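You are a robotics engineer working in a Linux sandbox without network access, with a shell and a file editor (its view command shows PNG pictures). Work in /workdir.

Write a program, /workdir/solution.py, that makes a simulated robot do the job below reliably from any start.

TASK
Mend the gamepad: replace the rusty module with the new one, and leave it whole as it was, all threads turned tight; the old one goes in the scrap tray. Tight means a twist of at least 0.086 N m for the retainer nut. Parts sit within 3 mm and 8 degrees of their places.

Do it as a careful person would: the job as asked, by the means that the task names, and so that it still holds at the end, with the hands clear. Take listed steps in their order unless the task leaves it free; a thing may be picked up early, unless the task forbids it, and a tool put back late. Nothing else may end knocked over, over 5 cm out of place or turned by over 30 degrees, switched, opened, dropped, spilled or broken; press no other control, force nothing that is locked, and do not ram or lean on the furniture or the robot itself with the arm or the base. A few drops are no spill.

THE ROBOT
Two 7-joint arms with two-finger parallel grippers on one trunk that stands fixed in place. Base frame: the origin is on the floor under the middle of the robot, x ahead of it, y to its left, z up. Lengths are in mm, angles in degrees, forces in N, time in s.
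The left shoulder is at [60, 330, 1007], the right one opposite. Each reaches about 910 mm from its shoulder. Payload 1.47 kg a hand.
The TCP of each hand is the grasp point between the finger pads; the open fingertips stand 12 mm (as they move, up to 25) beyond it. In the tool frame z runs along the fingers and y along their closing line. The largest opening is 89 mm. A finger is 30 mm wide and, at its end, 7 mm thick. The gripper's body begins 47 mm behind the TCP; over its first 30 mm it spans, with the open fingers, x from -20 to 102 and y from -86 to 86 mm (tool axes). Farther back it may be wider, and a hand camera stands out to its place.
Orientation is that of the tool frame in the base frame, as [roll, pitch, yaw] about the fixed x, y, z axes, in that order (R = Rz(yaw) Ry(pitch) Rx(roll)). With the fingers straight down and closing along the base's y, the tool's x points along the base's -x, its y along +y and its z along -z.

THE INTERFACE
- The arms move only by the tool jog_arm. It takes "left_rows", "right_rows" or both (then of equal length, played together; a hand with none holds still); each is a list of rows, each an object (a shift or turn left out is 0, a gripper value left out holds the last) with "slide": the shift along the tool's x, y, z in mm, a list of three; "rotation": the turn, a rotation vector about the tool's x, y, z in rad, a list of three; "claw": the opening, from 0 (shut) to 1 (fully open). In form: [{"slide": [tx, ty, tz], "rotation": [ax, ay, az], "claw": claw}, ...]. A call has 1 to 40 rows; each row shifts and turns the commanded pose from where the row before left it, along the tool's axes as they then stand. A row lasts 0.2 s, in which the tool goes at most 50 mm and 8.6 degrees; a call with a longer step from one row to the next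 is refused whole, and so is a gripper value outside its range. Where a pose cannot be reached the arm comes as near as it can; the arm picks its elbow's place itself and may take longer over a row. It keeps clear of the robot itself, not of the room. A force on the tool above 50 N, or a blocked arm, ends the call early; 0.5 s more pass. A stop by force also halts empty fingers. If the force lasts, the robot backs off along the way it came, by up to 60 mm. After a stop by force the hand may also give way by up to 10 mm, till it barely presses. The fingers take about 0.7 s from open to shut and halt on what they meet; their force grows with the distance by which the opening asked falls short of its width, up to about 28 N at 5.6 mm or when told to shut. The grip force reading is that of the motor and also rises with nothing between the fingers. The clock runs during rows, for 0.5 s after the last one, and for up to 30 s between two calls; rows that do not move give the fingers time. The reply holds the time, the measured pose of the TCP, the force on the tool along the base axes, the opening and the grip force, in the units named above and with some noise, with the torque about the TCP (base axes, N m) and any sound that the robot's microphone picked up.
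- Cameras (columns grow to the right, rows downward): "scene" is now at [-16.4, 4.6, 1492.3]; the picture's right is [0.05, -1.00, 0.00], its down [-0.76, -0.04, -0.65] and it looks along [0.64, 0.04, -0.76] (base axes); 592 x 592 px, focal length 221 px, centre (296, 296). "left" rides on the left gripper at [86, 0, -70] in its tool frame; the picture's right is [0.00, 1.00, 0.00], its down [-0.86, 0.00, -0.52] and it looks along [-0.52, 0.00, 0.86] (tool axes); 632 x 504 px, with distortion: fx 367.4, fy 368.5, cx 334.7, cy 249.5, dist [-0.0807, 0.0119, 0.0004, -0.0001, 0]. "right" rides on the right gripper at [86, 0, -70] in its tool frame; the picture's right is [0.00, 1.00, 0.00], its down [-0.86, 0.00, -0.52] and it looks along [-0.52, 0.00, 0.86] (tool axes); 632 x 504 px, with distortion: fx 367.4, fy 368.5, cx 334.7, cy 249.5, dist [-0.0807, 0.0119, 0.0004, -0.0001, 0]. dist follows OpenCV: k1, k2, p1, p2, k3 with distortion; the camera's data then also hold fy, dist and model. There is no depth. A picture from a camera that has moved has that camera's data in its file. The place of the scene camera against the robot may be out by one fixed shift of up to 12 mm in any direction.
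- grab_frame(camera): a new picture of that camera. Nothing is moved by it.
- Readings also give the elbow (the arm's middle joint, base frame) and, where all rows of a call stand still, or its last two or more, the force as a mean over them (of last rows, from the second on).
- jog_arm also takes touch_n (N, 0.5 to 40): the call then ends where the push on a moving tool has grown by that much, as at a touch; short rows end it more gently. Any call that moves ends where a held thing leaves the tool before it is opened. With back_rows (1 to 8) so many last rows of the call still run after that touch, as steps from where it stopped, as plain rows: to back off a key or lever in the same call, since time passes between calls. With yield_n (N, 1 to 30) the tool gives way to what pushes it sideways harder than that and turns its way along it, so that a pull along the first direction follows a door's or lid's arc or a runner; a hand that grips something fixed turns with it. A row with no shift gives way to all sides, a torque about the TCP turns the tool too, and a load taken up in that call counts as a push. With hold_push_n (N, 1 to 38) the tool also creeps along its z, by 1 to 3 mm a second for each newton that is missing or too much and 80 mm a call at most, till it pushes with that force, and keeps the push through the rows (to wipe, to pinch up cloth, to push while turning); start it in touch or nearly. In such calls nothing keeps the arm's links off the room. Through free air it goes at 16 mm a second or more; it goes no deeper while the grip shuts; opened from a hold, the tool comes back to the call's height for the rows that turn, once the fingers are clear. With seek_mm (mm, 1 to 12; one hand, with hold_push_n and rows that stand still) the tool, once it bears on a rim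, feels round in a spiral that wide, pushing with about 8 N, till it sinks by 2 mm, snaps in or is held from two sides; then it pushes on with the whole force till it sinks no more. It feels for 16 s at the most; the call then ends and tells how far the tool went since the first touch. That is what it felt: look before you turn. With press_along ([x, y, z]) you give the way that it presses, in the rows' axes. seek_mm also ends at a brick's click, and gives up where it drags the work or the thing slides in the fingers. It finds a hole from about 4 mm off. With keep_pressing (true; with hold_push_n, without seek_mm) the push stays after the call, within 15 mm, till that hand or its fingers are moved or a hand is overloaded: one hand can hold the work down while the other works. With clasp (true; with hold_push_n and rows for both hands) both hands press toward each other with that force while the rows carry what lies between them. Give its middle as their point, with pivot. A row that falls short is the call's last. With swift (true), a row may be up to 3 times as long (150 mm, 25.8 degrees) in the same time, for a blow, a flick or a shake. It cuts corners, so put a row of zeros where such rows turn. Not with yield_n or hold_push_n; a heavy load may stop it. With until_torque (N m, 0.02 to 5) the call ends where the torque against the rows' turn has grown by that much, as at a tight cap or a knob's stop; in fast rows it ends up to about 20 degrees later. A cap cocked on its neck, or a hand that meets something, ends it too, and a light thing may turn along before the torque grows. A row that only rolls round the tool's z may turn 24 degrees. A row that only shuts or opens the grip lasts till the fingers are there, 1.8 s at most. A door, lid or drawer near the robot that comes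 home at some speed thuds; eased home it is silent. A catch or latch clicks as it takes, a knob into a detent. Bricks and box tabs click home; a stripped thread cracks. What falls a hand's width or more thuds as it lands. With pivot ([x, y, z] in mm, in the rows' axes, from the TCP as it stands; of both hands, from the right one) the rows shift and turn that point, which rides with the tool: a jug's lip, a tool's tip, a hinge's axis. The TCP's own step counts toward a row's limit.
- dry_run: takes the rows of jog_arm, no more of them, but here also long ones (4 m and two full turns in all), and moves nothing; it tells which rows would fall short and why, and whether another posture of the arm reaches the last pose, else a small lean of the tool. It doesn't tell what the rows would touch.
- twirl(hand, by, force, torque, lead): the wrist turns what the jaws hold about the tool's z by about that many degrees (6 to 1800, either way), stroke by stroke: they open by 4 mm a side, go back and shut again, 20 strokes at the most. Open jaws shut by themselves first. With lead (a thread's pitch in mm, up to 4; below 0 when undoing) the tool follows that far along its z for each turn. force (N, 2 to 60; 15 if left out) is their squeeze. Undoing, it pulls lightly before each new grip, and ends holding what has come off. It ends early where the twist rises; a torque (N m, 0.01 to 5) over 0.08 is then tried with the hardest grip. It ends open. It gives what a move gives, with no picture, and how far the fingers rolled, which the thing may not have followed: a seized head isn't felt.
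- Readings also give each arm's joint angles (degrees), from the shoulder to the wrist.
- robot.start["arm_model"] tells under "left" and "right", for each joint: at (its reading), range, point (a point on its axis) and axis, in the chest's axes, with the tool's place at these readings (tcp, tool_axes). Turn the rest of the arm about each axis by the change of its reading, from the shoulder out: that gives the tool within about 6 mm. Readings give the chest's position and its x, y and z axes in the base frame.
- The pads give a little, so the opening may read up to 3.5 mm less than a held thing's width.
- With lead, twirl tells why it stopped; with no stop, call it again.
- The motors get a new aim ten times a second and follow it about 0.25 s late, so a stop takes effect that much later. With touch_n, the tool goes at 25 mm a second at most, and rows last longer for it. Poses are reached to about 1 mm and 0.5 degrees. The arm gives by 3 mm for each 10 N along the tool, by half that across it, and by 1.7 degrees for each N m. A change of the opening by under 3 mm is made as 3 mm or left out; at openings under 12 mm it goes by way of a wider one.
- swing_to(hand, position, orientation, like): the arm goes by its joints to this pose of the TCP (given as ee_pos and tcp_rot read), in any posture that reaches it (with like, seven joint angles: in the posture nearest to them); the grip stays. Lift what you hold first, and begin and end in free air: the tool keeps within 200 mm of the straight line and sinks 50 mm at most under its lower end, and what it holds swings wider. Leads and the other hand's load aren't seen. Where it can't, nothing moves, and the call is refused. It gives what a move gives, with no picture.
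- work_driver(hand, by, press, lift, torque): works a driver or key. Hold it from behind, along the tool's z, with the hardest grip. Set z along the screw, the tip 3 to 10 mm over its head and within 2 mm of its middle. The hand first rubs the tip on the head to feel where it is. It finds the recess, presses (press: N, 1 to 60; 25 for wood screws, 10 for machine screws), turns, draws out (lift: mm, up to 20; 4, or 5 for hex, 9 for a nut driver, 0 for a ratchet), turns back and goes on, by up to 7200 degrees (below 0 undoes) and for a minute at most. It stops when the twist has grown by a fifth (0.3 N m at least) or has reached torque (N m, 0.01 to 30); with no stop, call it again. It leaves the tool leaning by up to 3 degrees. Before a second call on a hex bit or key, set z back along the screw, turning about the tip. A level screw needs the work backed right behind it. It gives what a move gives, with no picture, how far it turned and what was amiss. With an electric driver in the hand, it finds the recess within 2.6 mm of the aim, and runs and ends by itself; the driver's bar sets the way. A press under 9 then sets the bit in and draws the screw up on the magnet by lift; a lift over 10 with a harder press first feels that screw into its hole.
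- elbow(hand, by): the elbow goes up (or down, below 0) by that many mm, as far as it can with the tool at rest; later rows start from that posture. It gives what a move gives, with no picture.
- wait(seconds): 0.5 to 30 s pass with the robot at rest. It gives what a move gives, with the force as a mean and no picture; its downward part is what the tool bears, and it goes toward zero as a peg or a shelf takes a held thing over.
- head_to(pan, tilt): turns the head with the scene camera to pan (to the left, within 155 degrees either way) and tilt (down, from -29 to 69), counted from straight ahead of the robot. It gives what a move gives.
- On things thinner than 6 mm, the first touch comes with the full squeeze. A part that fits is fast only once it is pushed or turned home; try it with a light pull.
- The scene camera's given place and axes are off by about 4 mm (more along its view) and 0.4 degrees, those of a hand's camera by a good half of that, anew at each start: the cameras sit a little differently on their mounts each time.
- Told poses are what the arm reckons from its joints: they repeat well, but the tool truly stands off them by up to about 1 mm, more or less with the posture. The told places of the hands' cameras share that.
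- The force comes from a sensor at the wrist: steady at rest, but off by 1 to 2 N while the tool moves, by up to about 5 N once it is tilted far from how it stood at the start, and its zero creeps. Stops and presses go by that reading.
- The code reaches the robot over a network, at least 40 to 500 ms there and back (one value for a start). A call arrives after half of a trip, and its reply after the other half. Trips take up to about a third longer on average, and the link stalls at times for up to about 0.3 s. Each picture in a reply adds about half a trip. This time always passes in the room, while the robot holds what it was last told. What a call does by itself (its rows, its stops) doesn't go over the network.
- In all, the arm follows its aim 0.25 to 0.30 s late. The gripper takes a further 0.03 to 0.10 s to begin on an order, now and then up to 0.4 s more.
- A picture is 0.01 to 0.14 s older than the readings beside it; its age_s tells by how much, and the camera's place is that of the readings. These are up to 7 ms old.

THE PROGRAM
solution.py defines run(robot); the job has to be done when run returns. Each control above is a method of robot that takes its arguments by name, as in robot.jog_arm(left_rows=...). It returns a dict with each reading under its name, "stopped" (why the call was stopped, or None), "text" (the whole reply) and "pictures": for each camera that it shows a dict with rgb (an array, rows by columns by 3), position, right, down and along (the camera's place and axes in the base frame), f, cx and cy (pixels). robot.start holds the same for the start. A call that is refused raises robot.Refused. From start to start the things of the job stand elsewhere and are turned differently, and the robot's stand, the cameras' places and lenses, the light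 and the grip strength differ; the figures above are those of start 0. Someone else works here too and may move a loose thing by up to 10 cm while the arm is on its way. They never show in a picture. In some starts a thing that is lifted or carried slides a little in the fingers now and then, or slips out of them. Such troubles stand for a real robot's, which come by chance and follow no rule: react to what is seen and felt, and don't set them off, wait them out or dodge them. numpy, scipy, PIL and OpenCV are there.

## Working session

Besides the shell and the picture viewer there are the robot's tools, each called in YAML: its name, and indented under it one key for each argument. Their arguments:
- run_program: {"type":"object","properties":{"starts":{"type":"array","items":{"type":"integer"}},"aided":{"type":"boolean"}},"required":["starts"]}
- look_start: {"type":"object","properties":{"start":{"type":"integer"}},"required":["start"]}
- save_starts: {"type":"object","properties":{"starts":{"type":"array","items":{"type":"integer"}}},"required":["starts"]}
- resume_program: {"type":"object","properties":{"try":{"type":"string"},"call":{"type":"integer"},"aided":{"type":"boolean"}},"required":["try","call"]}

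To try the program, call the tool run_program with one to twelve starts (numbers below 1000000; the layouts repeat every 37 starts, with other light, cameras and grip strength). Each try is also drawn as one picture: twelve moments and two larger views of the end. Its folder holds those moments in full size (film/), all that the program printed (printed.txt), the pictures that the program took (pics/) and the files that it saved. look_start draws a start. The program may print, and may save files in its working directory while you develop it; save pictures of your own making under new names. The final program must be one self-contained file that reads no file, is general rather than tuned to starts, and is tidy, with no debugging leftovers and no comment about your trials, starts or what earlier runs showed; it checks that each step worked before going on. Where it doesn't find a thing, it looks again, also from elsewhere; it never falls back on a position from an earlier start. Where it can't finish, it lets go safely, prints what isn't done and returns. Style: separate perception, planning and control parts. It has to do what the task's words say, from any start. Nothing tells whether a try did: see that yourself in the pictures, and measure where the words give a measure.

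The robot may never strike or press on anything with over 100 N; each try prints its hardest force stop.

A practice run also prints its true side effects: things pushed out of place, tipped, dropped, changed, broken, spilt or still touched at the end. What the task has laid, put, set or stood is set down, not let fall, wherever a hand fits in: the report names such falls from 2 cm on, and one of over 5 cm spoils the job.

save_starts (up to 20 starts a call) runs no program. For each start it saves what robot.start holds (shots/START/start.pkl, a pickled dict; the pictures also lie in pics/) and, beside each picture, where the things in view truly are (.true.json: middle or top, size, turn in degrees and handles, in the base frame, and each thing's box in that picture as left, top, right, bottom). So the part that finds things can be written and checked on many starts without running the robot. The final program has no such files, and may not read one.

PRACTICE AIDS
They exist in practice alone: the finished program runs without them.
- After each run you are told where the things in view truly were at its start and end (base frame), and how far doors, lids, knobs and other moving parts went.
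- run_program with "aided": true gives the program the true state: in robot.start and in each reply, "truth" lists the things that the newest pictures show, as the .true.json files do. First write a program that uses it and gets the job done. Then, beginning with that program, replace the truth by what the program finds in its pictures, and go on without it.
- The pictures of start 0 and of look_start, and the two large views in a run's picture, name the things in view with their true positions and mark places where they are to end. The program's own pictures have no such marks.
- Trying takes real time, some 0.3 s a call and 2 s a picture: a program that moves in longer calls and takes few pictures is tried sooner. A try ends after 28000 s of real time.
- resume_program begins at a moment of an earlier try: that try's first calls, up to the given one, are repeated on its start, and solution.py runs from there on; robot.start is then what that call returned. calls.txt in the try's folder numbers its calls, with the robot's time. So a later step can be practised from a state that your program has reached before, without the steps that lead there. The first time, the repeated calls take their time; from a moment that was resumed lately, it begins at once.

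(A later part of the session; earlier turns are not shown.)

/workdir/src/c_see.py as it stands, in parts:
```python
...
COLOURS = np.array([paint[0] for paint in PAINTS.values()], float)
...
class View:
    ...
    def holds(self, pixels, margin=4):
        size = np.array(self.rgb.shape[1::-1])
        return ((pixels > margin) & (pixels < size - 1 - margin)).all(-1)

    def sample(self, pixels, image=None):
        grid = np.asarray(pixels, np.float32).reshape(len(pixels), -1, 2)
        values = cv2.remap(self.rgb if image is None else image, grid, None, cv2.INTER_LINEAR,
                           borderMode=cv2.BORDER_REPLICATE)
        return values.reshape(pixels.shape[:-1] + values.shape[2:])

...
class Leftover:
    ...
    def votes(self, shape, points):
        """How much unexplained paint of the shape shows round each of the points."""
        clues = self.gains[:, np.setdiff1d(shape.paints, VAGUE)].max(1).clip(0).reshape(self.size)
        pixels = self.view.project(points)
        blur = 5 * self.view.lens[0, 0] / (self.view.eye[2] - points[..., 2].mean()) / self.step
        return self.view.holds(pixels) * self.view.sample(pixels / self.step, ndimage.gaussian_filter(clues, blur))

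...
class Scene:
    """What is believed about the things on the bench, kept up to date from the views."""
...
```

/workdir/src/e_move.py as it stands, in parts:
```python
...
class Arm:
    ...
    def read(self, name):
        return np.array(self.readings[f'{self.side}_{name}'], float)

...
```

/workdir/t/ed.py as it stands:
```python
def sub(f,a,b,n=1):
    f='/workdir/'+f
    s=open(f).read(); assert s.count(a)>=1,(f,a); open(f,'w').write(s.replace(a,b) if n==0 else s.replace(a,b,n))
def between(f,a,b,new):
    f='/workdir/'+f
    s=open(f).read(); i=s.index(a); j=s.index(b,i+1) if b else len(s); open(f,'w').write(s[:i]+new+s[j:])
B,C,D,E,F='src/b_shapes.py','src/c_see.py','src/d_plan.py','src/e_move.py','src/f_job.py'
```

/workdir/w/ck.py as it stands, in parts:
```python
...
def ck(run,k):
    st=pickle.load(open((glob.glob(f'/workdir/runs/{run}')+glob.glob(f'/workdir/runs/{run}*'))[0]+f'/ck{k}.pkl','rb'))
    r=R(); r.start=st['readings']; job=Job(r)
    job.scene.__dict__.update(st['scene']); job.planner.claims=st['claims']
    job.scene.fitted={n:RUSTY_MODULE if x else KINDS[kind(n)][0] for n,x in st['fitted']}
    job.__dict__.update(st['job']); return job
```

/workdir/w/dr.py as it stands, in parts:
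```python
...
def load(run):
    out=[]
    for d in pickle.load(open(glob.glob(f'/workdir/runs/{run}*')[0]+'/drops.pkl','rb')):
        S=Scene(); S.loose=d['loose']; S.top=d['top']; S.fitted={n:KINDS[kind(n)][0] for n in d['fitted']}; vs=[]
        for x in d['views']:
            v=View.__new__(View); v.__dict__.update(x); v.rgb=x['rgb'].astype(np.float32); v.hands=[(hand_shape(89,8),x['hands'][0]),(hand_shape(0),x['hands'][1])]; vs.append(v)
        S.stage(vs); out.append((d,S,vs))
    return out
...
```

```bash
cd /workdir && cat src/f_job.py; cat t/dev.py; cat mk.py; cat t/x5.py; cat w/dr.py w/dr2.py
```

```text
# ======================================================================================
# The job
# ======================================================================================

class Job(Hands):
    """The steps of the repair. Each checks its outcome and may be begun again after a mishap."""

    def survey(self):
        for arm in (self.holder, self.worker):
            arm.go(moved(arm.pose, max(0.0, 1110 - arm.height) * UP))
        self.holder.go(self.RESTS['left'], opening=0)
        self.holder.raise_elbow(30)
        scene, views = self.scene, [self.look_down(x, y) for x, y in self.STATIONS]
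        scene.balance(views)
        scene.chart(views)
        for name in ('pad', 'tray', 'new module'):
            if not scene.search(views, name):
                raise Trouble(f'the {name} is nowhere in sight')
        scene.chart(views)

    def move_pad(self, pose):
        height = 14.0 if 'shell' in self.scene.fitted else -3.0

        def grips():
            space = Space(self.scene, ['pad'], margin=5)
            return [grip for grip in standing_grips('pad', height) if self.planner.suits(pose @ grip.pose, grip.opening, space)]

        self.pick('pad', grips)
        self.home = getattr(self, 'home', moved(self.scene.pose('pad'), (self.scene.top - self.scene.pose('pad')[2, 3]) * UP))
        self.set_down(pose)

    def place_pad(self):
        """Put the pad where both hands can work on it, first clearing the new module away if need be."""
        pose, scene = self.planner.work_pose('new module'), self.scene
        self.planner.reserve(pose)
        if not Space(scene, ['pad'], margin=14).clears(carry(pose, BODY.points)):
            self.stand_module()
        self.move_pad(pose)

    def gauge(self):
        """Feel how high the bench is, and learn from the pad how the camera sits on the hand."""
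        scene, worker, goal = self.scene, self.worker, self.planner.bare_spot()
        self.travel(worker, moved(goal, 40 * UP), 0)
        if not worker.lower(goal, beyond=25, slow=10):
            raise Trouble('the bench was not felt')
        scene.level(worker.height - fingertip(0))
        views = []
        for pose in self.planner.viewpoints(carry(scene.pose('pad'), (0, 10, 20))):
            self.travel(worker, pose, WIDEST)
            views.append(self.look())
        scene.stage(views, 'pad')
        mount, pose, share = calibrate(views, scene.shape('pad'), scene.pose('pad'), scene.mount)
        if share < 0.5 or len(views) < 3:
            raise Trouble('the views of the pad do not agree')
        scene.mount, scene.loose['pad'] = mount, pose

    def park(self, next_grips=None, rest=np.eye(4)):
        name = self.load.name
        find = partial(self.planner.parking, name, self.load.grip, next_grips or standing_grips(name), rest)
        try:
            pose = find(self.holder.pose)
        except Trouble:
            self.send_holder_home()
            pose = find()
        self.set_down(pose)
        self.planner.claims.pop(name, None)

    def stand_module(self):
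        name = 'new module'
        for _ in range(5):
            if not self.scene.lies(name):
                return self.planner.claim(name, self.scene.pose(name))
            if self.planner.choose(name, tipping_grips(), self.worker.pose):
                self.pick(name, tipping_grips)
                self.park()
                self.locate(name)
            else:
                self.pick(name, low_grips)
                self.park(tipping_grips(), ON_ITS_SIDE)
        raise Trouble('the new module does not stand up')

    def loosened(self, seat, name):
        self.scene.loose[name] = self.scene.pose(seat)
        del self.scene.fitted[seat]
        self.load = self.load._replace(name=name)

    def pull_off(self, seat, name):
        planner, grip = self.planner, grip_for(seat)
        if not any(self.holding is hold for hold in HOLDS[seat]):
            hold = planner.hold(seat, self.scene.pose('pad'), planner.spaces('pad'))
            if hold is None:
                raise Trouble('the left hand cannot get at the pad')
            self.bring_holder(hold)
            self.reach_for(seat, lambda: grip)
            self.bear_down(hold)
        self.take(seat, self.reach_for(seat, lambda: grip))
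        if self.holder.force[2] < 25:
            self.holder.press()
        over = self.worker.pose
        if not self.worker.pull(33):
            raise Trouble(f'the {name} did not come loose')
        self.loosened(seat, name)
        planner.to_pull.discard(seat)
        planner.claim_work(self.scene.pose('pad'))
        if seat == 'shell':
            self.let_pad_go()
            axis, homewards = bearing(-self.holder.pose[:3, 2]), bearing(self.holder.shoulder - self.holder.pose[:3, 3])
            self.holder.shift(110 * heading(axis + np.clip(wrap(homewards - axis), -25, 15)))
        self.lift_off(over)

    def lift_off(self, over):
        self.worker.follow(self.worker.path([moved(over, (self.worker.height + 2 - over[2, 3]) * UP),
                                             moved(over, HOVER * UP)]), touch_n=6.0)
        if self.worker.stopped or self.worker.force[2] < -2.2:
            raise Trouble(f'the {self.load.name} is caught')
        self.follow_load()

    def take_off(self, name):
        if name in self.scene.fitted:
            self.pull_off(name, name)
            self.park()

    def nut_grip(self, roll, height):
        return grip_for('nut')._replace(pose=upright(0, 0, height, self.nut_look(roll)))

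    def unscrew(self):
        if 'nut' not in self.scene.fitted:
            return
        self.send_holder_home()
        worker = self.worker
        grip = self.reach_for('nut', lambda: self.nut_grip(-STROKE / 2, 28))
        self.take('nut', grip)
        start = worker.pose
        for stroke in range(16):
            trial = 4.0 * (stroke >= 5)
            worker.play([row(inverse(worker.pose) @ start), {'claw': 0}, row(frame(3 * UP)),
                         *rolling(-STROKE, PITCH), row(frame(-(3 + trial) * UP)), {}])
            if trial and worker.force[2] > -1.2 and worker.height > start[2, 3] + 2.5:
                break
            worker.play([row(frame(trial * UP)), {}, {'claw': grip.opening / WIDEST}, *rolling(STROKE)])
        else:
            raise Trouble('the nut does not come off')
        self.loosened('nut', 'nut')
        self.lift_off(worker.pose)
        self.locate('pad')
        self.park()

    def nut_look(self, roll):
        """The bearing, in the pad's axes, of a hand rolled so far from the middle of its range."""
        return bearing(self.worker.shoulder - self.scene.pose('nut')[:3, 3]) + roll - yaw_of(self.scene.pose('pad'))

    def lift_bar(self):
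        if 'bar' not in self.scene.fitted:
            return
        self.take('bar', self.reach_for('bar', lambda: grip_for('bar')))
        self.loosened('bar', 'bar')
        self.lift_off(self.worker.pose)
        self.park()

    def find_rust(self):
        self.travel(self.worker, moved(self.scene.pose('pad') @ SEATS['bar'] @ grip_for('bar').pose, 90 * UP), WIDEST)
        view = self.look()
        self.scene.track(view, 'pad')
        green = {}
        for seat in ('left module', 'right module'):
            lid = carry(self.scene.pose(seat), np.c_[disc(5.5), np.full(28, 14)])
            red, leaf, _ = np.median(view.sample(view.project(lid)), 0)
            green[seat] = leaf > red
        if sum(green.values()) != 1:
            raise Trouble('it is not clear which module is rusty')
        self.rusty = min(green, key=green.get)
        self.scene.fitted[self.rusty] = RUSTY_MODULE
        self.planner.to_pull = {self.rusty}

    def scrap_module(self):
        if self.rusty in self.scene.fitted:
            self.pull_off(self.rusty, 'old module')
        else:
            self.pick('old module', lambda: standing_grips('old module'))
        self.send_holder_home()
        self.travel(self.worker, moved(self.planner.drop_point(self.load.grip) @ inverse(self.load.pose), 70 * UP))
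        self.locate('tray')
        self.set_down(self.planner.drop_point(self.load.grip))

    def seat_grip(self, seat):
        """The hand's pose on the pad that has its load in the seat, turned most nearly as usual."""
        poses = [SEATS[seat] @ turn @ inverse(self.load.pose) for turn in turns(seat)]
        return Grip(min(poses, key=lambda pose: apart(pose, SEATS[seat] @ grip_for(seat).pose)[1]), None, None)

    def check_load(self):
        name = self.load.name
        taken = self.scene.pose(name)
        if self.scene.track(self.view, name):
            if apart(taken, self.scene.pose(name))[0] > 3:
                raise Trouble(f'the {name} has slid in the fingers')
            self.load = self.load._replace(pose=inverse(self.worker.pose) @ self.scene.pose(name))

    def offer(self, name, seat):
        """Bring a part over its seat and lower it till it bears; gives the hand's pose for the part home."""
        worker, entry = self.worker, ENTRIES[kind(seat)]
        self.pick(name, lambda: standing_grips(name))
        self.reach_for('pad', lambda: self.seat_grip(seat), -100 if seat == 'shell' else 0)
        self.check_load()
        goal = self.scene.pose('pad') @ self.seat_grip(seat).pose
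        above = moved(goal, (entry + 2.5) * UP)
        worker.go(moved(goal, HOVER * UP), above, stride=20.0)
        worker.settle(above, 0.5)
        worker.sounds = ''
        worker.lower(goal, beyond=4, slow=entry + 5)
        LOG('  proud', worker.height - goal[2, 3], (worker.pose - goal)[:2, 3])
        if worker.height > goal[2, 3] + PROUD[kind(seat)]:
            worker.feel_in(3)
            LOG('  felt', worker.height - goal[2, 3], (worker.pose - goal)[:2, 3])
        return goal

    def seated(self, seat):
        name = self.load.name
        self.let_load_go()
        self.scene.fitted[seat] = self.scene.shape(name)
        del self.scene.loose[name]
        self.planner.claims.pop(name, None)
        self.worker.go(moved(self.worker.pose, HOVER * UP))

    def press_home(self, seat):
        """Press on a part in its seat with the shut hand; tells whether it lies as low as it should."""
        worker = self.worker
        thumb = self.reach_for(seat, lambda: thumb_for(seat))
        goal = self.scene.pose(seat) @ thumb.pose
        worker.lower(goal, beyond=4, slow=8)
        LOG('  thumb', worker.height - goal[2, 3])
        worker.press()
        LOG('  pressed', worker.height - goal[2, 3])
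        proud = worker.height - goal[2, 3]
        worker.let_up()
        worker.go(moved(goal, HOVER * UP))
        return proud < 1.5

    def push_on(self, name, seat):
        worker = self.worker
        if seat not in self.scene.fitted:
            self.offer(name, seat)
            self.seated(seat)
        if not (self.press_home(seat) and worker.sounds.count('snap') > worker.sounds.count('pop')):
            self.take(seat, self.reach_for(seat, lambda: grip_for(seat)))
            if not worker.tug():
                self.loosened(seat, name)
                raise Trouble(f'the {name} did not click home')
            self.let_load_go()
            worker.go(moved(worker.pose, HOVER * UP))

    def fit_module(self):
        self.push_on('new module', self.rusty)
        if not self.press_home('left module' if self.rusty == 'right module' else 'right module'):
            raise Trouble('the sound module stands proud')

    def lay_bar(self):
        goal = self.offer('bar', 'bar')
        if self.worker.height > goal[2, 3] + 2:
            raise Trouble('the bar does not lie on the modules')
        self.seated('bar')

    def screw_on(self):
        """Turn the nut down in short steps, bearing on it so that the pad does not turn along."""
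        worker, twist = self.worker, 0.0
        if 'nut' not in self.scene.fitted:
            self.offer('nut', 'nut')
            self.seated('nut')
        grip = self.reach_for('nut', lambda: self.nut_grip(STROKE / 2, 29))
        start = self.scene.pose('nut') @ grip.pose
        if worker.lower(start):
            raise Trouble('the hand met something on its way to the nut')
        for _ in range(14):
            idle, turned = worker.twist, 0.0
            worker.play([row(inverse(worker.pose) @ start), {'claw': 0}, row(frame(4 * UP))])
            while turned < STROKE - 5 and twist < TIGHT:
                step = min(STROKE - turned, 27.0 if twist < 0.035 else 8.0)
                worker.play(rolling(step, PITCH, 10))
                turned, twist = turned + step, worker.twist - idle
            worker.play([row(frame(-4 * UP)), {'claw': grip.opening / WIDEST}, *rolling(-turned * (twist < TIGHT))])
            if twist >= TIGHT:
                return worker.go(moved(worker.pose, HOVER * UP))
        raise Trouble('the nut does not get tight')

    def put_back(self):
        miss, turn = apart(self.scene.pose('pad'), self.home)
        if miss > 20 or turn > 12:
            self.move_pad(self.home)
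        self.locate('pad')
        self.travel(self.worker, self.RESTS['right'])

    def recover(self):
        """After a mishap: free both hands, and stand whatever was being carried on the bench."""
        worker, scene, name = self.worker, self.scene, self.load and self.load.name
        worker.let_up()
        self.follow_load()
        if name not in scene.loose or self.slipped or worker.width < 5:
            self.load = None
            worker.grip(worker.width + 10)
        worker.shift(HOVER * UP, 10.0)
        self.send_holder_home()
        if self.load and name == 'pad':
            self.set_down(self.planner.work_pose())
        elif self.load:
            self.park()
        elif name in scene.loose:
            x, y = scene.loose[name][:2, 3]
            scene.loose[name] = flat(x, y, scene.top, yaw_of(scene.loose[name]))
            self.look_down(x, y, 1000)
            self.locate(name)

    def persist(self, step):
        """Do a step, beginning it again after a mishap."""
        for attempt in range(4):
            try:
                if attempt:
                    self.recover()
                return step()
            except Trouble as trouble:
                print(f'Mishap: {trouble}.')
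                LOG('MISHAP', trouble); self.look()
                self.slipped = isinstance(trouble, Slip)
        raise Trouble('it went wrong four times')

    def steps(self):
        return [('find the things', self.survey), ('gauge the bench', self.gauge), ('put the pad to hand', self.place_pad),
                ('stand the new module up', self.stand_module),
                *[(f'take off the {name}', partial(self.take_off, name)) for name in ('left cap', 'right cap', 'cross', 'shell')],
                ('unscrew the nut', self.unscrew), ('lift off the bar', self.lift_bar),
                ('find the rusty module', self.find_rust), ('scrap the rusty module', self.scrap_module),
                ('fit the new module', self.fit_module), ('lay the bar on', self.lay_bar),
                ('screw the nut on', self.screw_on),
                *[(f'fit the {name}', partial(self.push_on, name, name)) for name in ('shell', 'cross', 'right cap', 'left cap')],
                ('put the pad back', self.put_back)]


STROKE, PITCH, TIGHT = 270.0, 0.8, 0.13
ENTRIES = {'module': 3.3, 'bar': 26, 'nut': 8, 'shell': 10, 'cross': 6, 'cap': 7.6}
PROUD = {'module': 2.4, 'bar': 2, 'nut': 6.5, 'shell': 4, 'cross': 4, 'cap': 5}
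import pickle, time, traceback, sys, os, inspect
RESUME=None; STOP=None
#CONFIG
class Spy:
    def __init__(s,robot,n): s._r=robot; s.n=n; s.start=robot.start; s.Refused=robot.Refused; s.f=open('log.txt','w')
    def log(s,*a): print(*a,file=s.f,flush=True)
    job=None; known={}; rel=None
    def truth(s,r):
        if not r.get('truth') or not s.job or 'right_ee_pos' not in r: return
        load=s.job.load; hand=frame(r['right_ee_pos'],spin('xyz',r['right_tcp_rot']))
        ts=[t for t in r['truth'] if 'centre' in t and any(w in t['name'] for w in ('gamepad','module','shell','cross','thumb','retainer','tray'))]
        key={'pad':'body','shell':'shell','cap':'cap','cross':'cross','nut':'nut','bar':'bar','module':'module'}[kind(load.name)] if load else None
        if load:
            exp=carry(hand@load.pose,s.job.scene.shape(load.name).middle if load.name!='pad' else BODY.middle)
            c=[t for t in ts if key in t['name']]
            if c:
                t=min(c,key=lambda t:length(t['centre']-exp)); d=(t['centre']-exp)@hand[:3,:3]
                if s.rel is None or s.rel[0]!=load.name or length(d-s.rel[1])>1.6 or abs(t['tilt']-s.rel[2])>2:
                    s.log('      TRUE load',load.name,'off(tool)',d.round(1),'tilt',t['tilt'],'yaw',t['yaw'],'at',t['centre']); s.rel=(load.name,d,t['tilt'])
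        else: s.rel=None
        for t in ts:
            if key and (key in t['name'] or load.name=='pad'): s.known.pop(t['name'],None); continue
            if t['name'] in('module','thumb cap'):
                old=s.known.setdefault(t['name'],[])
                if old and min(length(np.subtract(t['centre'],o)) for o in old)>4: s.log('      TRUE new place',t['name'],t['centre'],t['yaw'],'tilt',t['tilt'])
                old.append(t['centre']); continue
            o=s.known.get(t['name'])
            if o and length(np.subtract(t['centre'],o))>4: s.log('      TRUE moved',t['name'],o,'->',t['centre'],t['yaw'],'tilt',t['tilt'])
            s.known[t['name']]=t['centre']
    def __getattr__(s,name):
        fn=getattr(s._r,name)
        def call(**k):
            who='>'.join([f.function for f in inspect.stack(0)[1:9] if f.function not in('play','follow','run','<lambda>','<listcomp>','<module>','dev_run','_run_code','_run_module_as_main')][:4][::-1])
            r=fn(**k); s.n+=1; s.last=r
            s.truth(r)
            if name=='grab_frame': s.log(s.n,who,'PIC'); return r
            h='left' if 'left_rows' in k or k.get('hand')=='left' else 'right'
            x=[l for l in r['text'].split('\n') if not l.startswith(('stopped in','left_','right_','t:','chest','head','left joints','right joints','truth'))]
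            s.log(s.n,who,h[0].upper(),'t',r['t'],r.get(h+'_ee_pos'),'F',r.get(h+'_wrist_force'),'Mz',r[h+'_moment'][2],'w',r[h+'_width'],('STOP '+r['stopped'][:70]) if r['stopped'] else '',*x,('q '+str([round(q) for q in r[h+'_joint angles']]))+' el '+str(round(r[h+'_elbow'][2])) if 'travel' in who or (h=='left' and who.endswith('press')) else '')
            return r
        return call
def dev_run(robot):
    state=pickle.load(open(RESUME,'rb')) if RESUME else None
    spy=Spy(robot,state['n'] if state else 0)
    if state: spy.start={**state['readings'],**robot.start}
    job=Job(spy); first=0; spy.job=job
    if state:
        job.scene.__dict__.update(state['scene']); job.planner.claims=state['claims']; first=state['k']; job.holder.pressing=state.get('pressing',-UP if state['holding'] else None)
        job.scene.fitted={n:RUSTY_MODULE if r else KINDS[kind(n)][0] for n,r in state['fitted']}
        job.__dict__.update(state['job']); job.planner.to_pull=state.get('to_pull',set()); job.holding=HOLDS[state['holding'][0]][state['holding'][1]] if state['holding'] else None
    acc=Scene.accept
    def accept(self,name,pose,share):
        old=self.loose.get(name); spy.log('    see',name,pose[:3,3].round(1),round(yaw_of(pose),1),'share',round(share,2),'' if old is None else (pose[:3,3]-old[:3,3]).round(1)); return acc(self,name,pose,share)
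    Scene.accept=accept
    globals()['LOG']=spy.log
    steps=job.steps()
    for k in range(first,len(steps) if STOP is None else STOP):
        text,step=steps[k]; spy.log('=====',k,text,'call',spy.n)
        pickle.dump(dict(n=spy.n,k=k,readings={a:b for a,b in job.readings.items() if a!='pictures'},scene={a:b for a,b in job.scene.__dict__.items() if a!='fitted'},
            fitted=[(n,sh is RUSTY_MODULE) for n,sh in job.scene.fitted.items()],claims=job.planner.claims,pressing=job.holder.pressing,to_pull=job.planner.to_pull,holding=next(((n,k) for n in HOLDS for k,h in enumerate(HOLDS[n]) if h is job.holding),None),
            job={a:b for a,b in job.__dict__.items() if a not in('robot','readings','worker','holder','scene','planner','load','holding','view')}),open(f'ck{k}.pkl','wb'))
        try: getattr(job,'persist',lambda s:s())(step)
        except Exception as e:
            spy.log(traceback.format_exc()); print('FAILED step',k,text,repr(e)); spy.grab_frame(camera='right'); spy.grab_frame(camera='scene'); return
    spy.log('mount',job.scene.mount.round(2),'top',job.scene.top)
    k=len(steps) if STOP is None else STOP
    pickle.dump(dict(n=spy.n,k=k,readings={a:b for a,b in job.readings.items() if a!='pictures'},scene={a:b for a,b in job.scene.__dict__.items() if a!='fitted'},
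            fitted=[(n,sh is RUSTY_MODULE) for n,sh in job.scene.fitted.items()],claims=job.planner.claims,pressing=job.holder.pressing,to_pull=job.planner.to_pull,holding=next(((n,k) for n in HOLDS for k,h in enumerate(HOLDS[n]) if h is job.holding),None),
            job={a:b for a,b in job.__dict__.items() if a not in('robot','readings','worker','holder','scene','planner','load','holding','view')}),open(f'ck{k}.pkl','wb'))
    spy.log('=====',k,'end call',spy.n); print('done to step',k)
run=dev_run
"""mk.py [run:step] [stop] [extra.py]: dev build"""
import sys,glob,pickle
parts=[open(f).read().rstrip('\n') for f in sorted(glob.glob('/workdir/src/?_*.py'))]
cfg=''
for a in sys.argv[1:]:
    if ':' in a:
        r,k=a.split(':'); d=glob.glob(f'/workdir/runs/{r}*' if '_' not in r else f'/workdir/runs/{r}')[0]; f=f'{d}/ck{k}.pkl'; cfg+=f'RESUME={f!r}\n'; print('resume',d.split('/')[-1],'call',pickle.load(open(f,'rb'))['n'])
    elif a.isdigit(): cfg+=f'STOP={a}\n'
    else: cfg+=open(a).read()+'\n'
parts.append(open('/workdir/t/dev.py').read().replace('#CONFIG',cfg))
open('/workdir/solution.py','w').write('\n\n\n'.join(parts)+'\n'); compile(open('/workdir/solution.py').read(),'solution.py','exec')
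_steps=Job.steps
def drops(self,plan):
    w=self.worker; rng=np.random.default_rng(SEED); out=[]
    for name,(x,y,z) in plan:
        self.pick(name,lambda:standing_grips(name))
        pad=self.scene.pose('pad'); p=carry(pad,(x,y,z)); goal=frame(p,self.scene.pose(name)[:3,:3] if name!='bar' else pad[:3,:3]@spin('z',rng.uniform(-20,20)))@inverse(self.load.pose)
        if not 20<wrist_roll(goal,w.shoulder)<340: goal=goal@flat(0,0,0,180)
        self.travel(w,goal); self.load=None
        d=heading(rng.uniform(0,360))
        rows=[row(frame(goal[:3,:3].T@(d*6*s))) for s in (1,1,1,-1,-1,-1)]; rows[0]['claw']=(w.width+12)/89
        w.play(rows); del self.scene.loose[name]; w.shift(40*UP)
        views=[]
        for pose in self.planner.viewpoints(carry(pad,(x,y,20))):
            self.travel(w,pose,WIDEST); views.append(self.look())
        tr=[t for t in self.readings['truth'] if 'centre' in t and any(k in t['name'] for k in('module','cap','cross','retainer'))]
        self.scene.stage(views)
        out.append(dict(name=name,views=[dict(rgb=v.rgb.astype(np.float16),told=v.told,pose=v.pose,lens=v.lens,warp=v.warp,hands=[p for _,p in v.hands]) for v in views],truth=tr,loose=dict(self.scene.loose),fitted=list(self.scene.fitted),top=self.scene.top,at=p))
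        pickle.dump(out,open('drops.pkl','wb'))
    print(*[(t['name'][-6:],carry(inverse(pad),t['centre']).round().tolist(),t['tilt']) for t in tr])
def steps(self): return _steps(self)[:10]+[('drops',partial(drops,self,PLAN))]
Job.steps=steps
Job.persist=lambda self,step: step()
SEED=1
PLAN=[('bar',(5,25,78)),('nut',(-50,-10,70)),('cross',(60,-15,60)),('left cap',(-130,40,60))]
from ck import *
def load(run):
    out=[]
    for d in pickle.load(open(glob.glob(f'/workdir/runs/{run}*')[0]+'/drops.pkl','rb')):
        S=Scene(); S.loose=d['loose']; S.top=d['top']; S.fitted={n:KINDS[kind(n)][0] for n in d['fitted']}; vs=[]
        for x in d['views']:
            v=View.__new__(View); v.__dict__.update(x); v.rgb=x['rgb'].astype(np.float32); v.hands=[(hand_shape(89,8),x['hands'][0]),(hand_shape(0),x['hands'][1])]; vs.append(v)
        S.stage(vs); out.append((d,S,vs))
    return out
def crop(v,p,img=None,h=130):
    c=v.project(p).astype(int); im=np.pad(v.rgb if img is None else img,((h,h),(h,h),(0,0)))
    return np.clip(im[c[1]:c[1]+2*h,c[0]:c[0]+2*h],0,255).astype(np.uint8)
KEY={'bar':'bar','nut':'retainer nut','cross':'cross','cap':'cap','module':'module'}
def true(d): return min((t for t in d['truth'] if KEY[kind(d['name'])] in t['name']),key=lambda t:length((t['centre']-d['at'])[:2]))
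if __name__=='__main__':
    rows=[]
    for d,S,vs in load(sys.argv[1]):
        t=true(d); print(d['name'],t['centre'],t['yaw'],t['tilt'],len(vs)); vs=(vs*2)[:5]
        rows+=[np.hstack([crop(v,t['centre']) for v in vs]),np.hstack([crop(v,t['centre'],COLOURS[v.paints]) for v in vs])]
    cv2.imwrite('/workdir/v/a.png',np.vstack(rows)[...,::-1])
from dr import *
import time
np.set_printoptions(precision=1,suppress=True)
rows=[]
def outline(v,shape,pose,img):
    p,_=shape.contour(carry(inverse(pose),v.eye))
    for x,y in v.project(carry(pose,p)).round().astype(int):
        if 0<=x<632 and 0<=y<504: img[y,x]=(255,0,255)
    return img
for run in sys.argv[1:]:
  for d,S,vs in load(run):
    n=d['name']; t=true(d); S.loose[n]=flat(*d['at']); t0=time.time(); ok=S.spot(vs,n); p=S.loose[n]; sh=S.shape(n)
    print(n,ok,'err',carry(p,sh.middle)-t['centre'],'tilt',round(np.degrees(np.arccos(p[2,2]))),t['tilt'],'yaw',round(yaw_of(p)),t['yaw'],round(time.time()-t0),'s')
    rows.append(np.hstack([crop(v,t['centre'],outline(v,sh,p,v.rgb.copy()),100) for v in (vs*2)[:5]]))
cv2.imwrite('/workdir/v/a.png',np.vstack(rows)[...,::-1])
```

```bash
cd /workdir && PYTHONPATH=t python3 - <<'EOF'
from ed import *
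sub(C,"""        grid = np.asarray(pixels, np.float32).reshape(len(pixels), -1, 2)
        values = cv2.remap(self.rgb if image is None else image, grid, None, cv2.INTER_LINEAR,
                           borderMode=cv2.BORDER_REPLICATE)
""","""        grid = np.asarray(pixels, np.float32).reshape(len(pixels), -1, 2)
        values = cv2.remap(self.rgb if image is None else image, grid, None, cv2.INTER_LINEAR,
                           borderMode=cv2.BORDER_REPLICATE)
""")
sub(C,"""        return self.view.holds(pixels) * self.view.sample(pixels / self.step, ndimage.gaussian_filter(clues, blur))""",
"""        nodes = np.moveaxis(pixels[..., ::-1], -1, 0) / self.step
        return self.view.holds(pixels) * ndimage.map_coordinates(ndimage.gaussian_filter(clues, blur), nodes, order=1)""")
EOF
cat w/ck.py; cd w && time python3 dr2.py 045
```

```text
import sys,glob,pickle,numpy as np
src='\n\n'.join(open(f).read() for f in sorted(glob.glob('/workdir/src/?_*.py')))
import types
M=types.ModuleType('solution'); M.__dict__['LOG']=print; exec(compile(src,'src','exec'),M.__dict__)
globals().update({k:v for k,v in M.__dict__.items() if not k.startswith('__')})
class R: pass
def ck(run,k):
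    st=pickle.load(open((glob.glob(f'/workdir/runs/{run}')+glob.glob(f'/workdir/runs/{run}*'))[0]+f'/ck{k}.pkl','rb'))
    r=R(); r.start=st['readings']; job=Job(r)
    job.scene.__dict__.update(st['scene']); job.planner.claims=st['claims']
    job.scene.fitted={n:RUSTY_MODULE if x else KINDS[kind(n)][0] for n,x in st['fitted']}
    job.__dict__.update(st['job']); return job
    spot bar [436.    8.  762.5] share 0.84 edges 0.41 (43.02538053581221, np.float64(36.992201544392785))
bar True err [-240.8  143.6   17. ] tilt 121 170 yaw -158 -40.0 3 s
    spot nut [ 576.  -120.   762.5] share 0.69 edges 0.69 (1.143439711218993, np.float64(57.33248807004234))
nut True err [-0.1 -1.   0.2] tilt 12 0 yaw 18 -52.0 2 s
real	0m5.991s
user	0m7.352s
sys	0m0.360s
```

View /workdir/v/a.png

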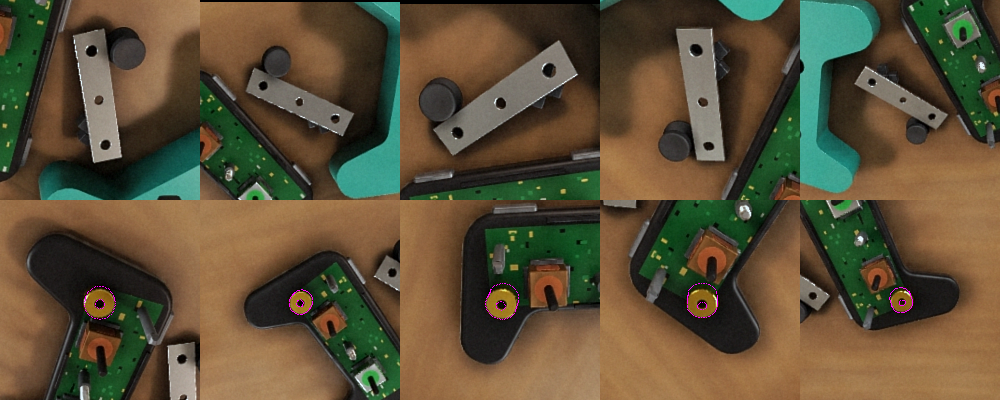

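```bash
cd /workdir/w && python3 - <<'EOF'
from dr import *
(d,S,vs),_=load('045')
print(d['at'],S.top,{k:v[:3,3].round() for k,v in d['loose'].items()},d['fitted'])
rows=[np.hstack([cv2.resize(np.clip(im,0,255).astype(np.uint8),None,fx=.6,fy=.6) for im in ims]) for ims in ([v.rgb for v in vs[:3]],[COLOURS[v.paints] for v in vs[:3]])]
cv2.imwrite('/workdir/v/b.png',np.vstack(rows)[...,::-1])
EOF
```

```text
[ 621.02174267 -165.41099461  816.5       ] 738.5 {'pad': array([ 596., -171.,  738.]), 'tray': array([ 381., -167.,  738.]), 'new module': array([ 684., -255.,  738.]), 'left cap': array([ 661., -108.,  738.]), 'right cap': array([ 740., -276.,  738.]), 'cross': array([ 685., -155.,  738.]), 'shell': array([ 747., -148.,  738.]), 'nut': array([525., -68., 738.])} ['left module', 'right module']
```

View /workdir/v/b.png

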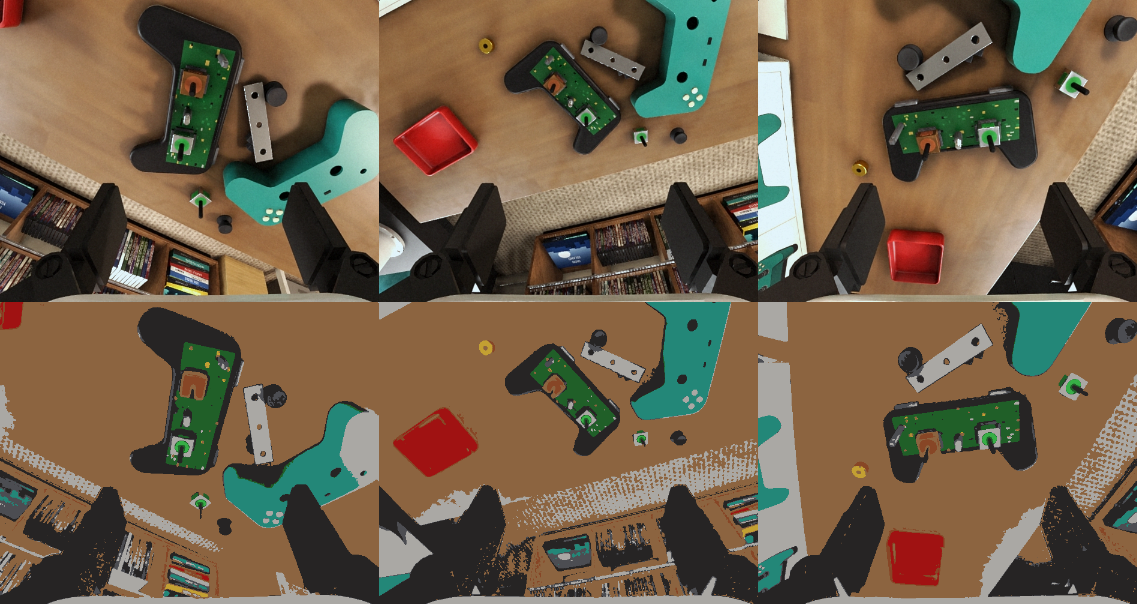

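```bash
cd /workdir/w && python3 - <<'EOF'
s=open('dr.py').read()
s=s.replace("S=Scene(); S.loose","S=Scene(); S.__dict__.update(d.get('maps') or ck('040_start16',10).scene.__dict__); S.loose")
open('dr.py','w').write(s)
EOF
time python3 dr2.py 045; cat ../runs/045_start16/printed.txt; tail -5 ../runs/045_start16/log.txt
```

```text
    spot bar [ 660.  -128.   747.5] share 0.76 edges 0.99 (0.7902914161927532, np.float64(5.849757831564046))
bar True err [-1.2 -0.6 -1.7] tilt 170 170 yaw 140 -40.0 4 s
    spot nut [ 576.  -120.   762.5] share 0.69 edges 0.69 (1.143439711218993, np.float64(57.33248807004234))
nut True err [-0.1 -1.   0.2] tilt 12 0 yaw 18 -52.0 2 s
The cross is not where it was; looking for it.
FAILED step 10 drops Trouble('no grip suits the cross')
    raise Trouble(f'no grip suits the {name}')
<run_path>.Trouble: no grip suits the cross

218  PIC
219  PIC
real	0m6.263s
user	0m8.076s
sys	0m0.212s
```

View /workdir/v/a.png

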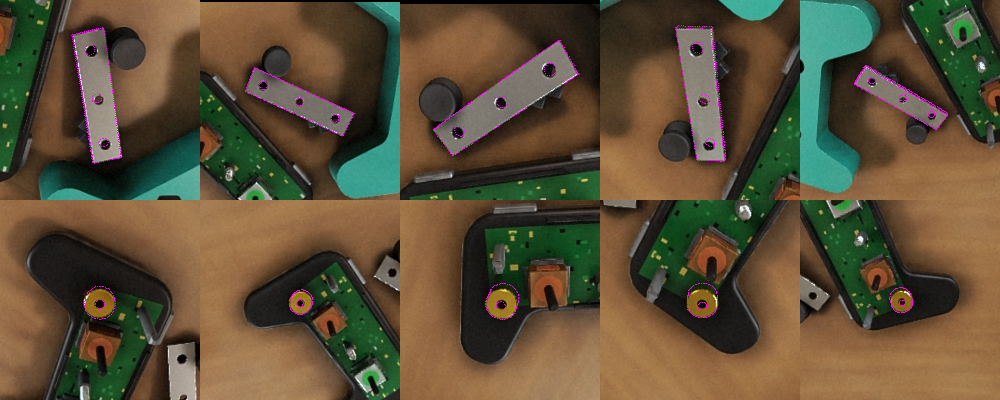

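```bash
cd /workdir && cat t/ed.py; for r in runs/040_*; do echo $r $(grep -h "  thumb" $r/log.txt | awk '{printf "%.1f ", $2}') '|' $(grep -h "  pressed" $r/log.txt | awk '{printf "%.1f ", $2}') '|' $(grep -h "  proud" $r/log.txt | awk '{printf "%.1f ", $2}'); done; grep -h "MISHAP" runs/040_*/log.txt | sort | uniq -c; grep -n "take>grip\|park>set_down>lower\|pull_off>pull" runs/040_start16/log.txt | cut -c1-170 | head -30
```

```text
def sub(f,a,b,n=1):
    f='/workdir/'+f
    s=open(f).read(); assert s.count(a)>=1,(f,a); open(f,'w').write(s.replace(a,b) if n==0 else s.replace(a,b,n))
def between(f,a,b,new):
    f='/workdir/'+f
    s=open(f).read(); i=s.index(a); j=s.index(b,i+1) if b else len(s); open(f,'w').write(s[:i]+new+s[j:])
B,C,D,E,F='src/b_shapes.py','src/c_see.py','src/d_plan.py','src/e_move.py','src/f_job.py'
runs/040_start10 0.5 -0.2 1.2 1.3 1.6 1.9 | -0.8 -0.8 -0.7 -0.2 0.2 0.4 | 1.1 0.2 4.8 1.3 1.3 7.6 1.4
runs/040_start11 1.1 -0.3 1.4 1.6 1.9 1.9 | -0.8 -0.9 -0.6 -0.2 0.3 0.5 | 1.2 0.1 4.2 1.3 1.5 1.2 1.3
runs/040_start12 1.2 0.0 1.4 1.7 2.0 2.0 | -0.7 -0.8 -0.5 0.3 0.8 0.7 | 1.2 12.0 4.3 1.6 1.6 6.8 6.4
runs/040_start13 1.3 0.1 1.4 1.5 2.4 2.3 | -0.5 -0.2 -0.2 0.5 0.8 0.8 | 1.7 0.0 4.4 1.4 1.5 1.2 1.1
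runs/040_start16 1.4 0.2 1.2 1.7 2.0 2.1 | -0.5 -0.5 -0.6 -0.1 0.6 0.7 | 1.5 1.1 4.7 1.7 1.5 6.2 1.3
runs/040_start17 | |
runs/040_start18 | |
runs/040_start21 1.3 0.0 | -0.5 -0.6 | 1.1 0.3 4.8
runs/040_start26 | |
runs/040_start6 1.6 0.5 1.5 1.8 2.3 1.9 | -0.2 -0.4 -0.2 0.2 0.9 0.7 | 1.3 0.0 5.1 1.7 1.5 6.5 1.3
runs/040_start8 1.2 0.1 1.3 0.5 1.9 2.0 | -0.6 -0.6 -0.5 0.3 0.6 0.8 | 1.6 0.1 4.5 1.9 5.1 7.0 6.8
runs/040_start9 1.0 -0.2 1.2 0.4 2.0 2.0 | -0.5 -0.5 -0.6 0.2 0.5 0.8 | 1.4 11.7 4.6 0.9 4.8 6.3 6.4
      4 MISHAP it is not clear which module is rusty
      4 MISHAP no grip suits the new module
      1 MISHAP the bar is nowhere in sight
      4 MISHAP the left hand did not find the pad
      3 MISHAP the load slipped out of the fingers
      4 MISHAP the right hand did not get to its goal: out of reach
      1 MISHAP the right hand did not get to its goal: stopped in row 8 (left hand): the force on the tool passed its limit at 54 N (the readings are from after the stop) (forearm on the other arm); the commanded pose is now the measured one
126:27 move_pad>pick>take>grip R t 67.2 [557.0, -120.6, 784.4] F [0.2, 0.3, 0.2] Mz 0.03 w 58.1  
161:36 stand_module>pick>take>grip R t 83.2 [730.3, -67.9, 770.0] F [-0.3, 0.4, 0.0] Mz -0.03 w 19.9  
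180:39 stand_module>park>set_down>lower R t 91.2 [477.0, -238.1, 770.3] F [-0.2, 0.1, 0.2] Mz -0.02 w 19.9 STOP stopped in row 5 (right hand): the force on the tool chang
217:45 stand_module>pick>take>grip R t 101.2 [472.9, -219.6, 770.1] F [-0.2, 0.2, 0.3] Mz 0.02 w 19.9  
240:48 stand_module>park>set_down>lower R t 110.2 [681.3, -273.9, 766.4] F [0.0, 0.4, 0.2] Mz -0.04 w 19.9 STOP stopped in row 5 (right hand): the force on the tool chang
280:66 take_off>pull_off>take>grip R t 143.2 [593.5, -141.2, 816.5] F [-1.0, -0.4, 1.0] Mz 0.02 w 18.7  
282:67 pull_off>pull>strain>shift R t 144.8 [593.4, -141.3, 816.6] F [3.5, 2.1, -10.4] Mz 0.02 w 18.7  
283:68 pull_off>pull>strain>shift R t 146.2 [593.5, -141.3, 816.6] F [5.1, 3.6, -17.2] Mz 0.03 w 18.7  
284:69 pull_off>pull>strain>shift R t 147.4 [596.6, -139.7, 829.8] F [-0.2, 0.2, -0.1] Mz 0.02 w 18.7  heard: pop 
288:72 take_off>park>set_down>lower R t 155.8 [661.5, -108.0, 770.4] F [-0.8, -0.3, 1.3] Mz 0.01 w 18.7 STOP stopped in row 6 (right hand): the force on the tool changed 
297:78 take_off>pull_off>take>grip R t 165.7 [614.4, -197.2, 816.3] F [0.0, 0.1, 0.3] Mz 0.03 w 18.7  
299:79 pull_off>pull>strain>shift R t 167.1 [614.4, -197.2, 816.3] F [3.9, 1.2, -9.8] Mz 0.02 w 18.7  
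300:80 pull_off>pull>strain>shift R t 168.5 [616.4, -196.8, 826.3] F [-0.1, 0.1, 0.2] Mz 0.01 w 18.7  heard: pop 
304:83 take_off>park>set_down>lower R t 178.3 [740.0, -276.5, 770.0] F [0.8, -0.2, 1.1] Mz 0.01 w 18.7 STOP stopped in row 7 (right hand): the force on the tool changed b
313:89 take_off>pull_off>take>grip R t 187.8 [602.2, -111.6, 812.3] F [-0.4, 0.1, 0.1] Mz -0.01 w 22.1  
315:90 pull_off>pull>strain>shift R t 189.2 [601.8, -111.2, 818.7] F [-0.1, -0.1, 0.1] Mz 0.01 w 22.1  heard: pop 
318:93 take_off>park>set_down>lower R t 198.6 [684.5, -155.6, 765.5] F [0.0, -0.2, 1.1] Mz 0.01 w 22.1 STOP stopped in row 7 (right hand): the force on the tool changed b
357:116 take_off>pull_off>take>grip R t 244.4 [613.6, -167.9, 784.4] F [-1.9, -0.8, 0.1] Mz 0.02 w 58.1  
359:117 pull_off>pull>strain>shift R t 245.8 [613.5, -168.0, 784.4] F [3.7, 2.5, -10.6] Mz -0.03 w 58.1  
360:118 pull_off>pull>strain>shift R t 247.2 [613.5, -168.0, 784.4] F [4.2, 2.2, -16.9] Mz 0.0 w 58.1  
361:119 pull_off>pull>strain>shift R t 248.4 [615.2, -168.1, 792.4] F [-1.8, -2.2, -10.7] Mz 0.02 w 58.1  heard: pop 
376:126 take_off>park>set_down>lower R t 263.9 [763.8, -155.5, 775.9] F [0.2, -0.1, 0.6] Mz 0.03 w 58.1 STOP stopped in row 2 (right hand): the force on the tool changed 
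409:135 persist>unscrew>take>grip R t 284.5 [605.5, -168.4, 798.6] F [0.6, 0.1, 0.6] Mz 0.0 w 16.8  
441:154 unscrew>park>set_down>lower R t 356.9 [526.0, -68.6, 764.8] F [-0.2, 0.2, 0.6] Mz 0.01 w 16.3 STOP stopped in row 6 (right hand): the force on the tool changed by
454:160 persist>lift_bar>take>grip R t 370.2 [604.5, -167.4, 793.7] F [-0.1, -0.3, 0.6] Mz 0.01 w 18.0  
531:186 scrap_module>pull_off>take>grip R t 415.5 [592.2, -140.1, 783.7] F [-0.5, 0.1, 0.3] Mz -0.01 w 19.9  
535:187 pull_off>pull>strain>shift R t 416.9 [592.4, -140.0, 789.1] F [-0.7, 0.2, 0.1] Mz 0.01 w 19.9  heard: pop 
593:202 offer>pick>take>grip R t 450.4 [684.5, -256.0, 770.3] F [-0.5, 0.0, 0.6] Mz 0.02 w 19.9  
722:239 offer>pick>take>grip R t 509.9 [536.8, -191.0, 764.7] F [-0.2, 0.3, 0.3] Mz 0.02 w 18.0  
771:250 offer>pick>take>grip R t 529.5 [525.5, -69.8, 766.1] F [-0.1, 0.0, 0.5] Mz 0.01 w 15.6  
```

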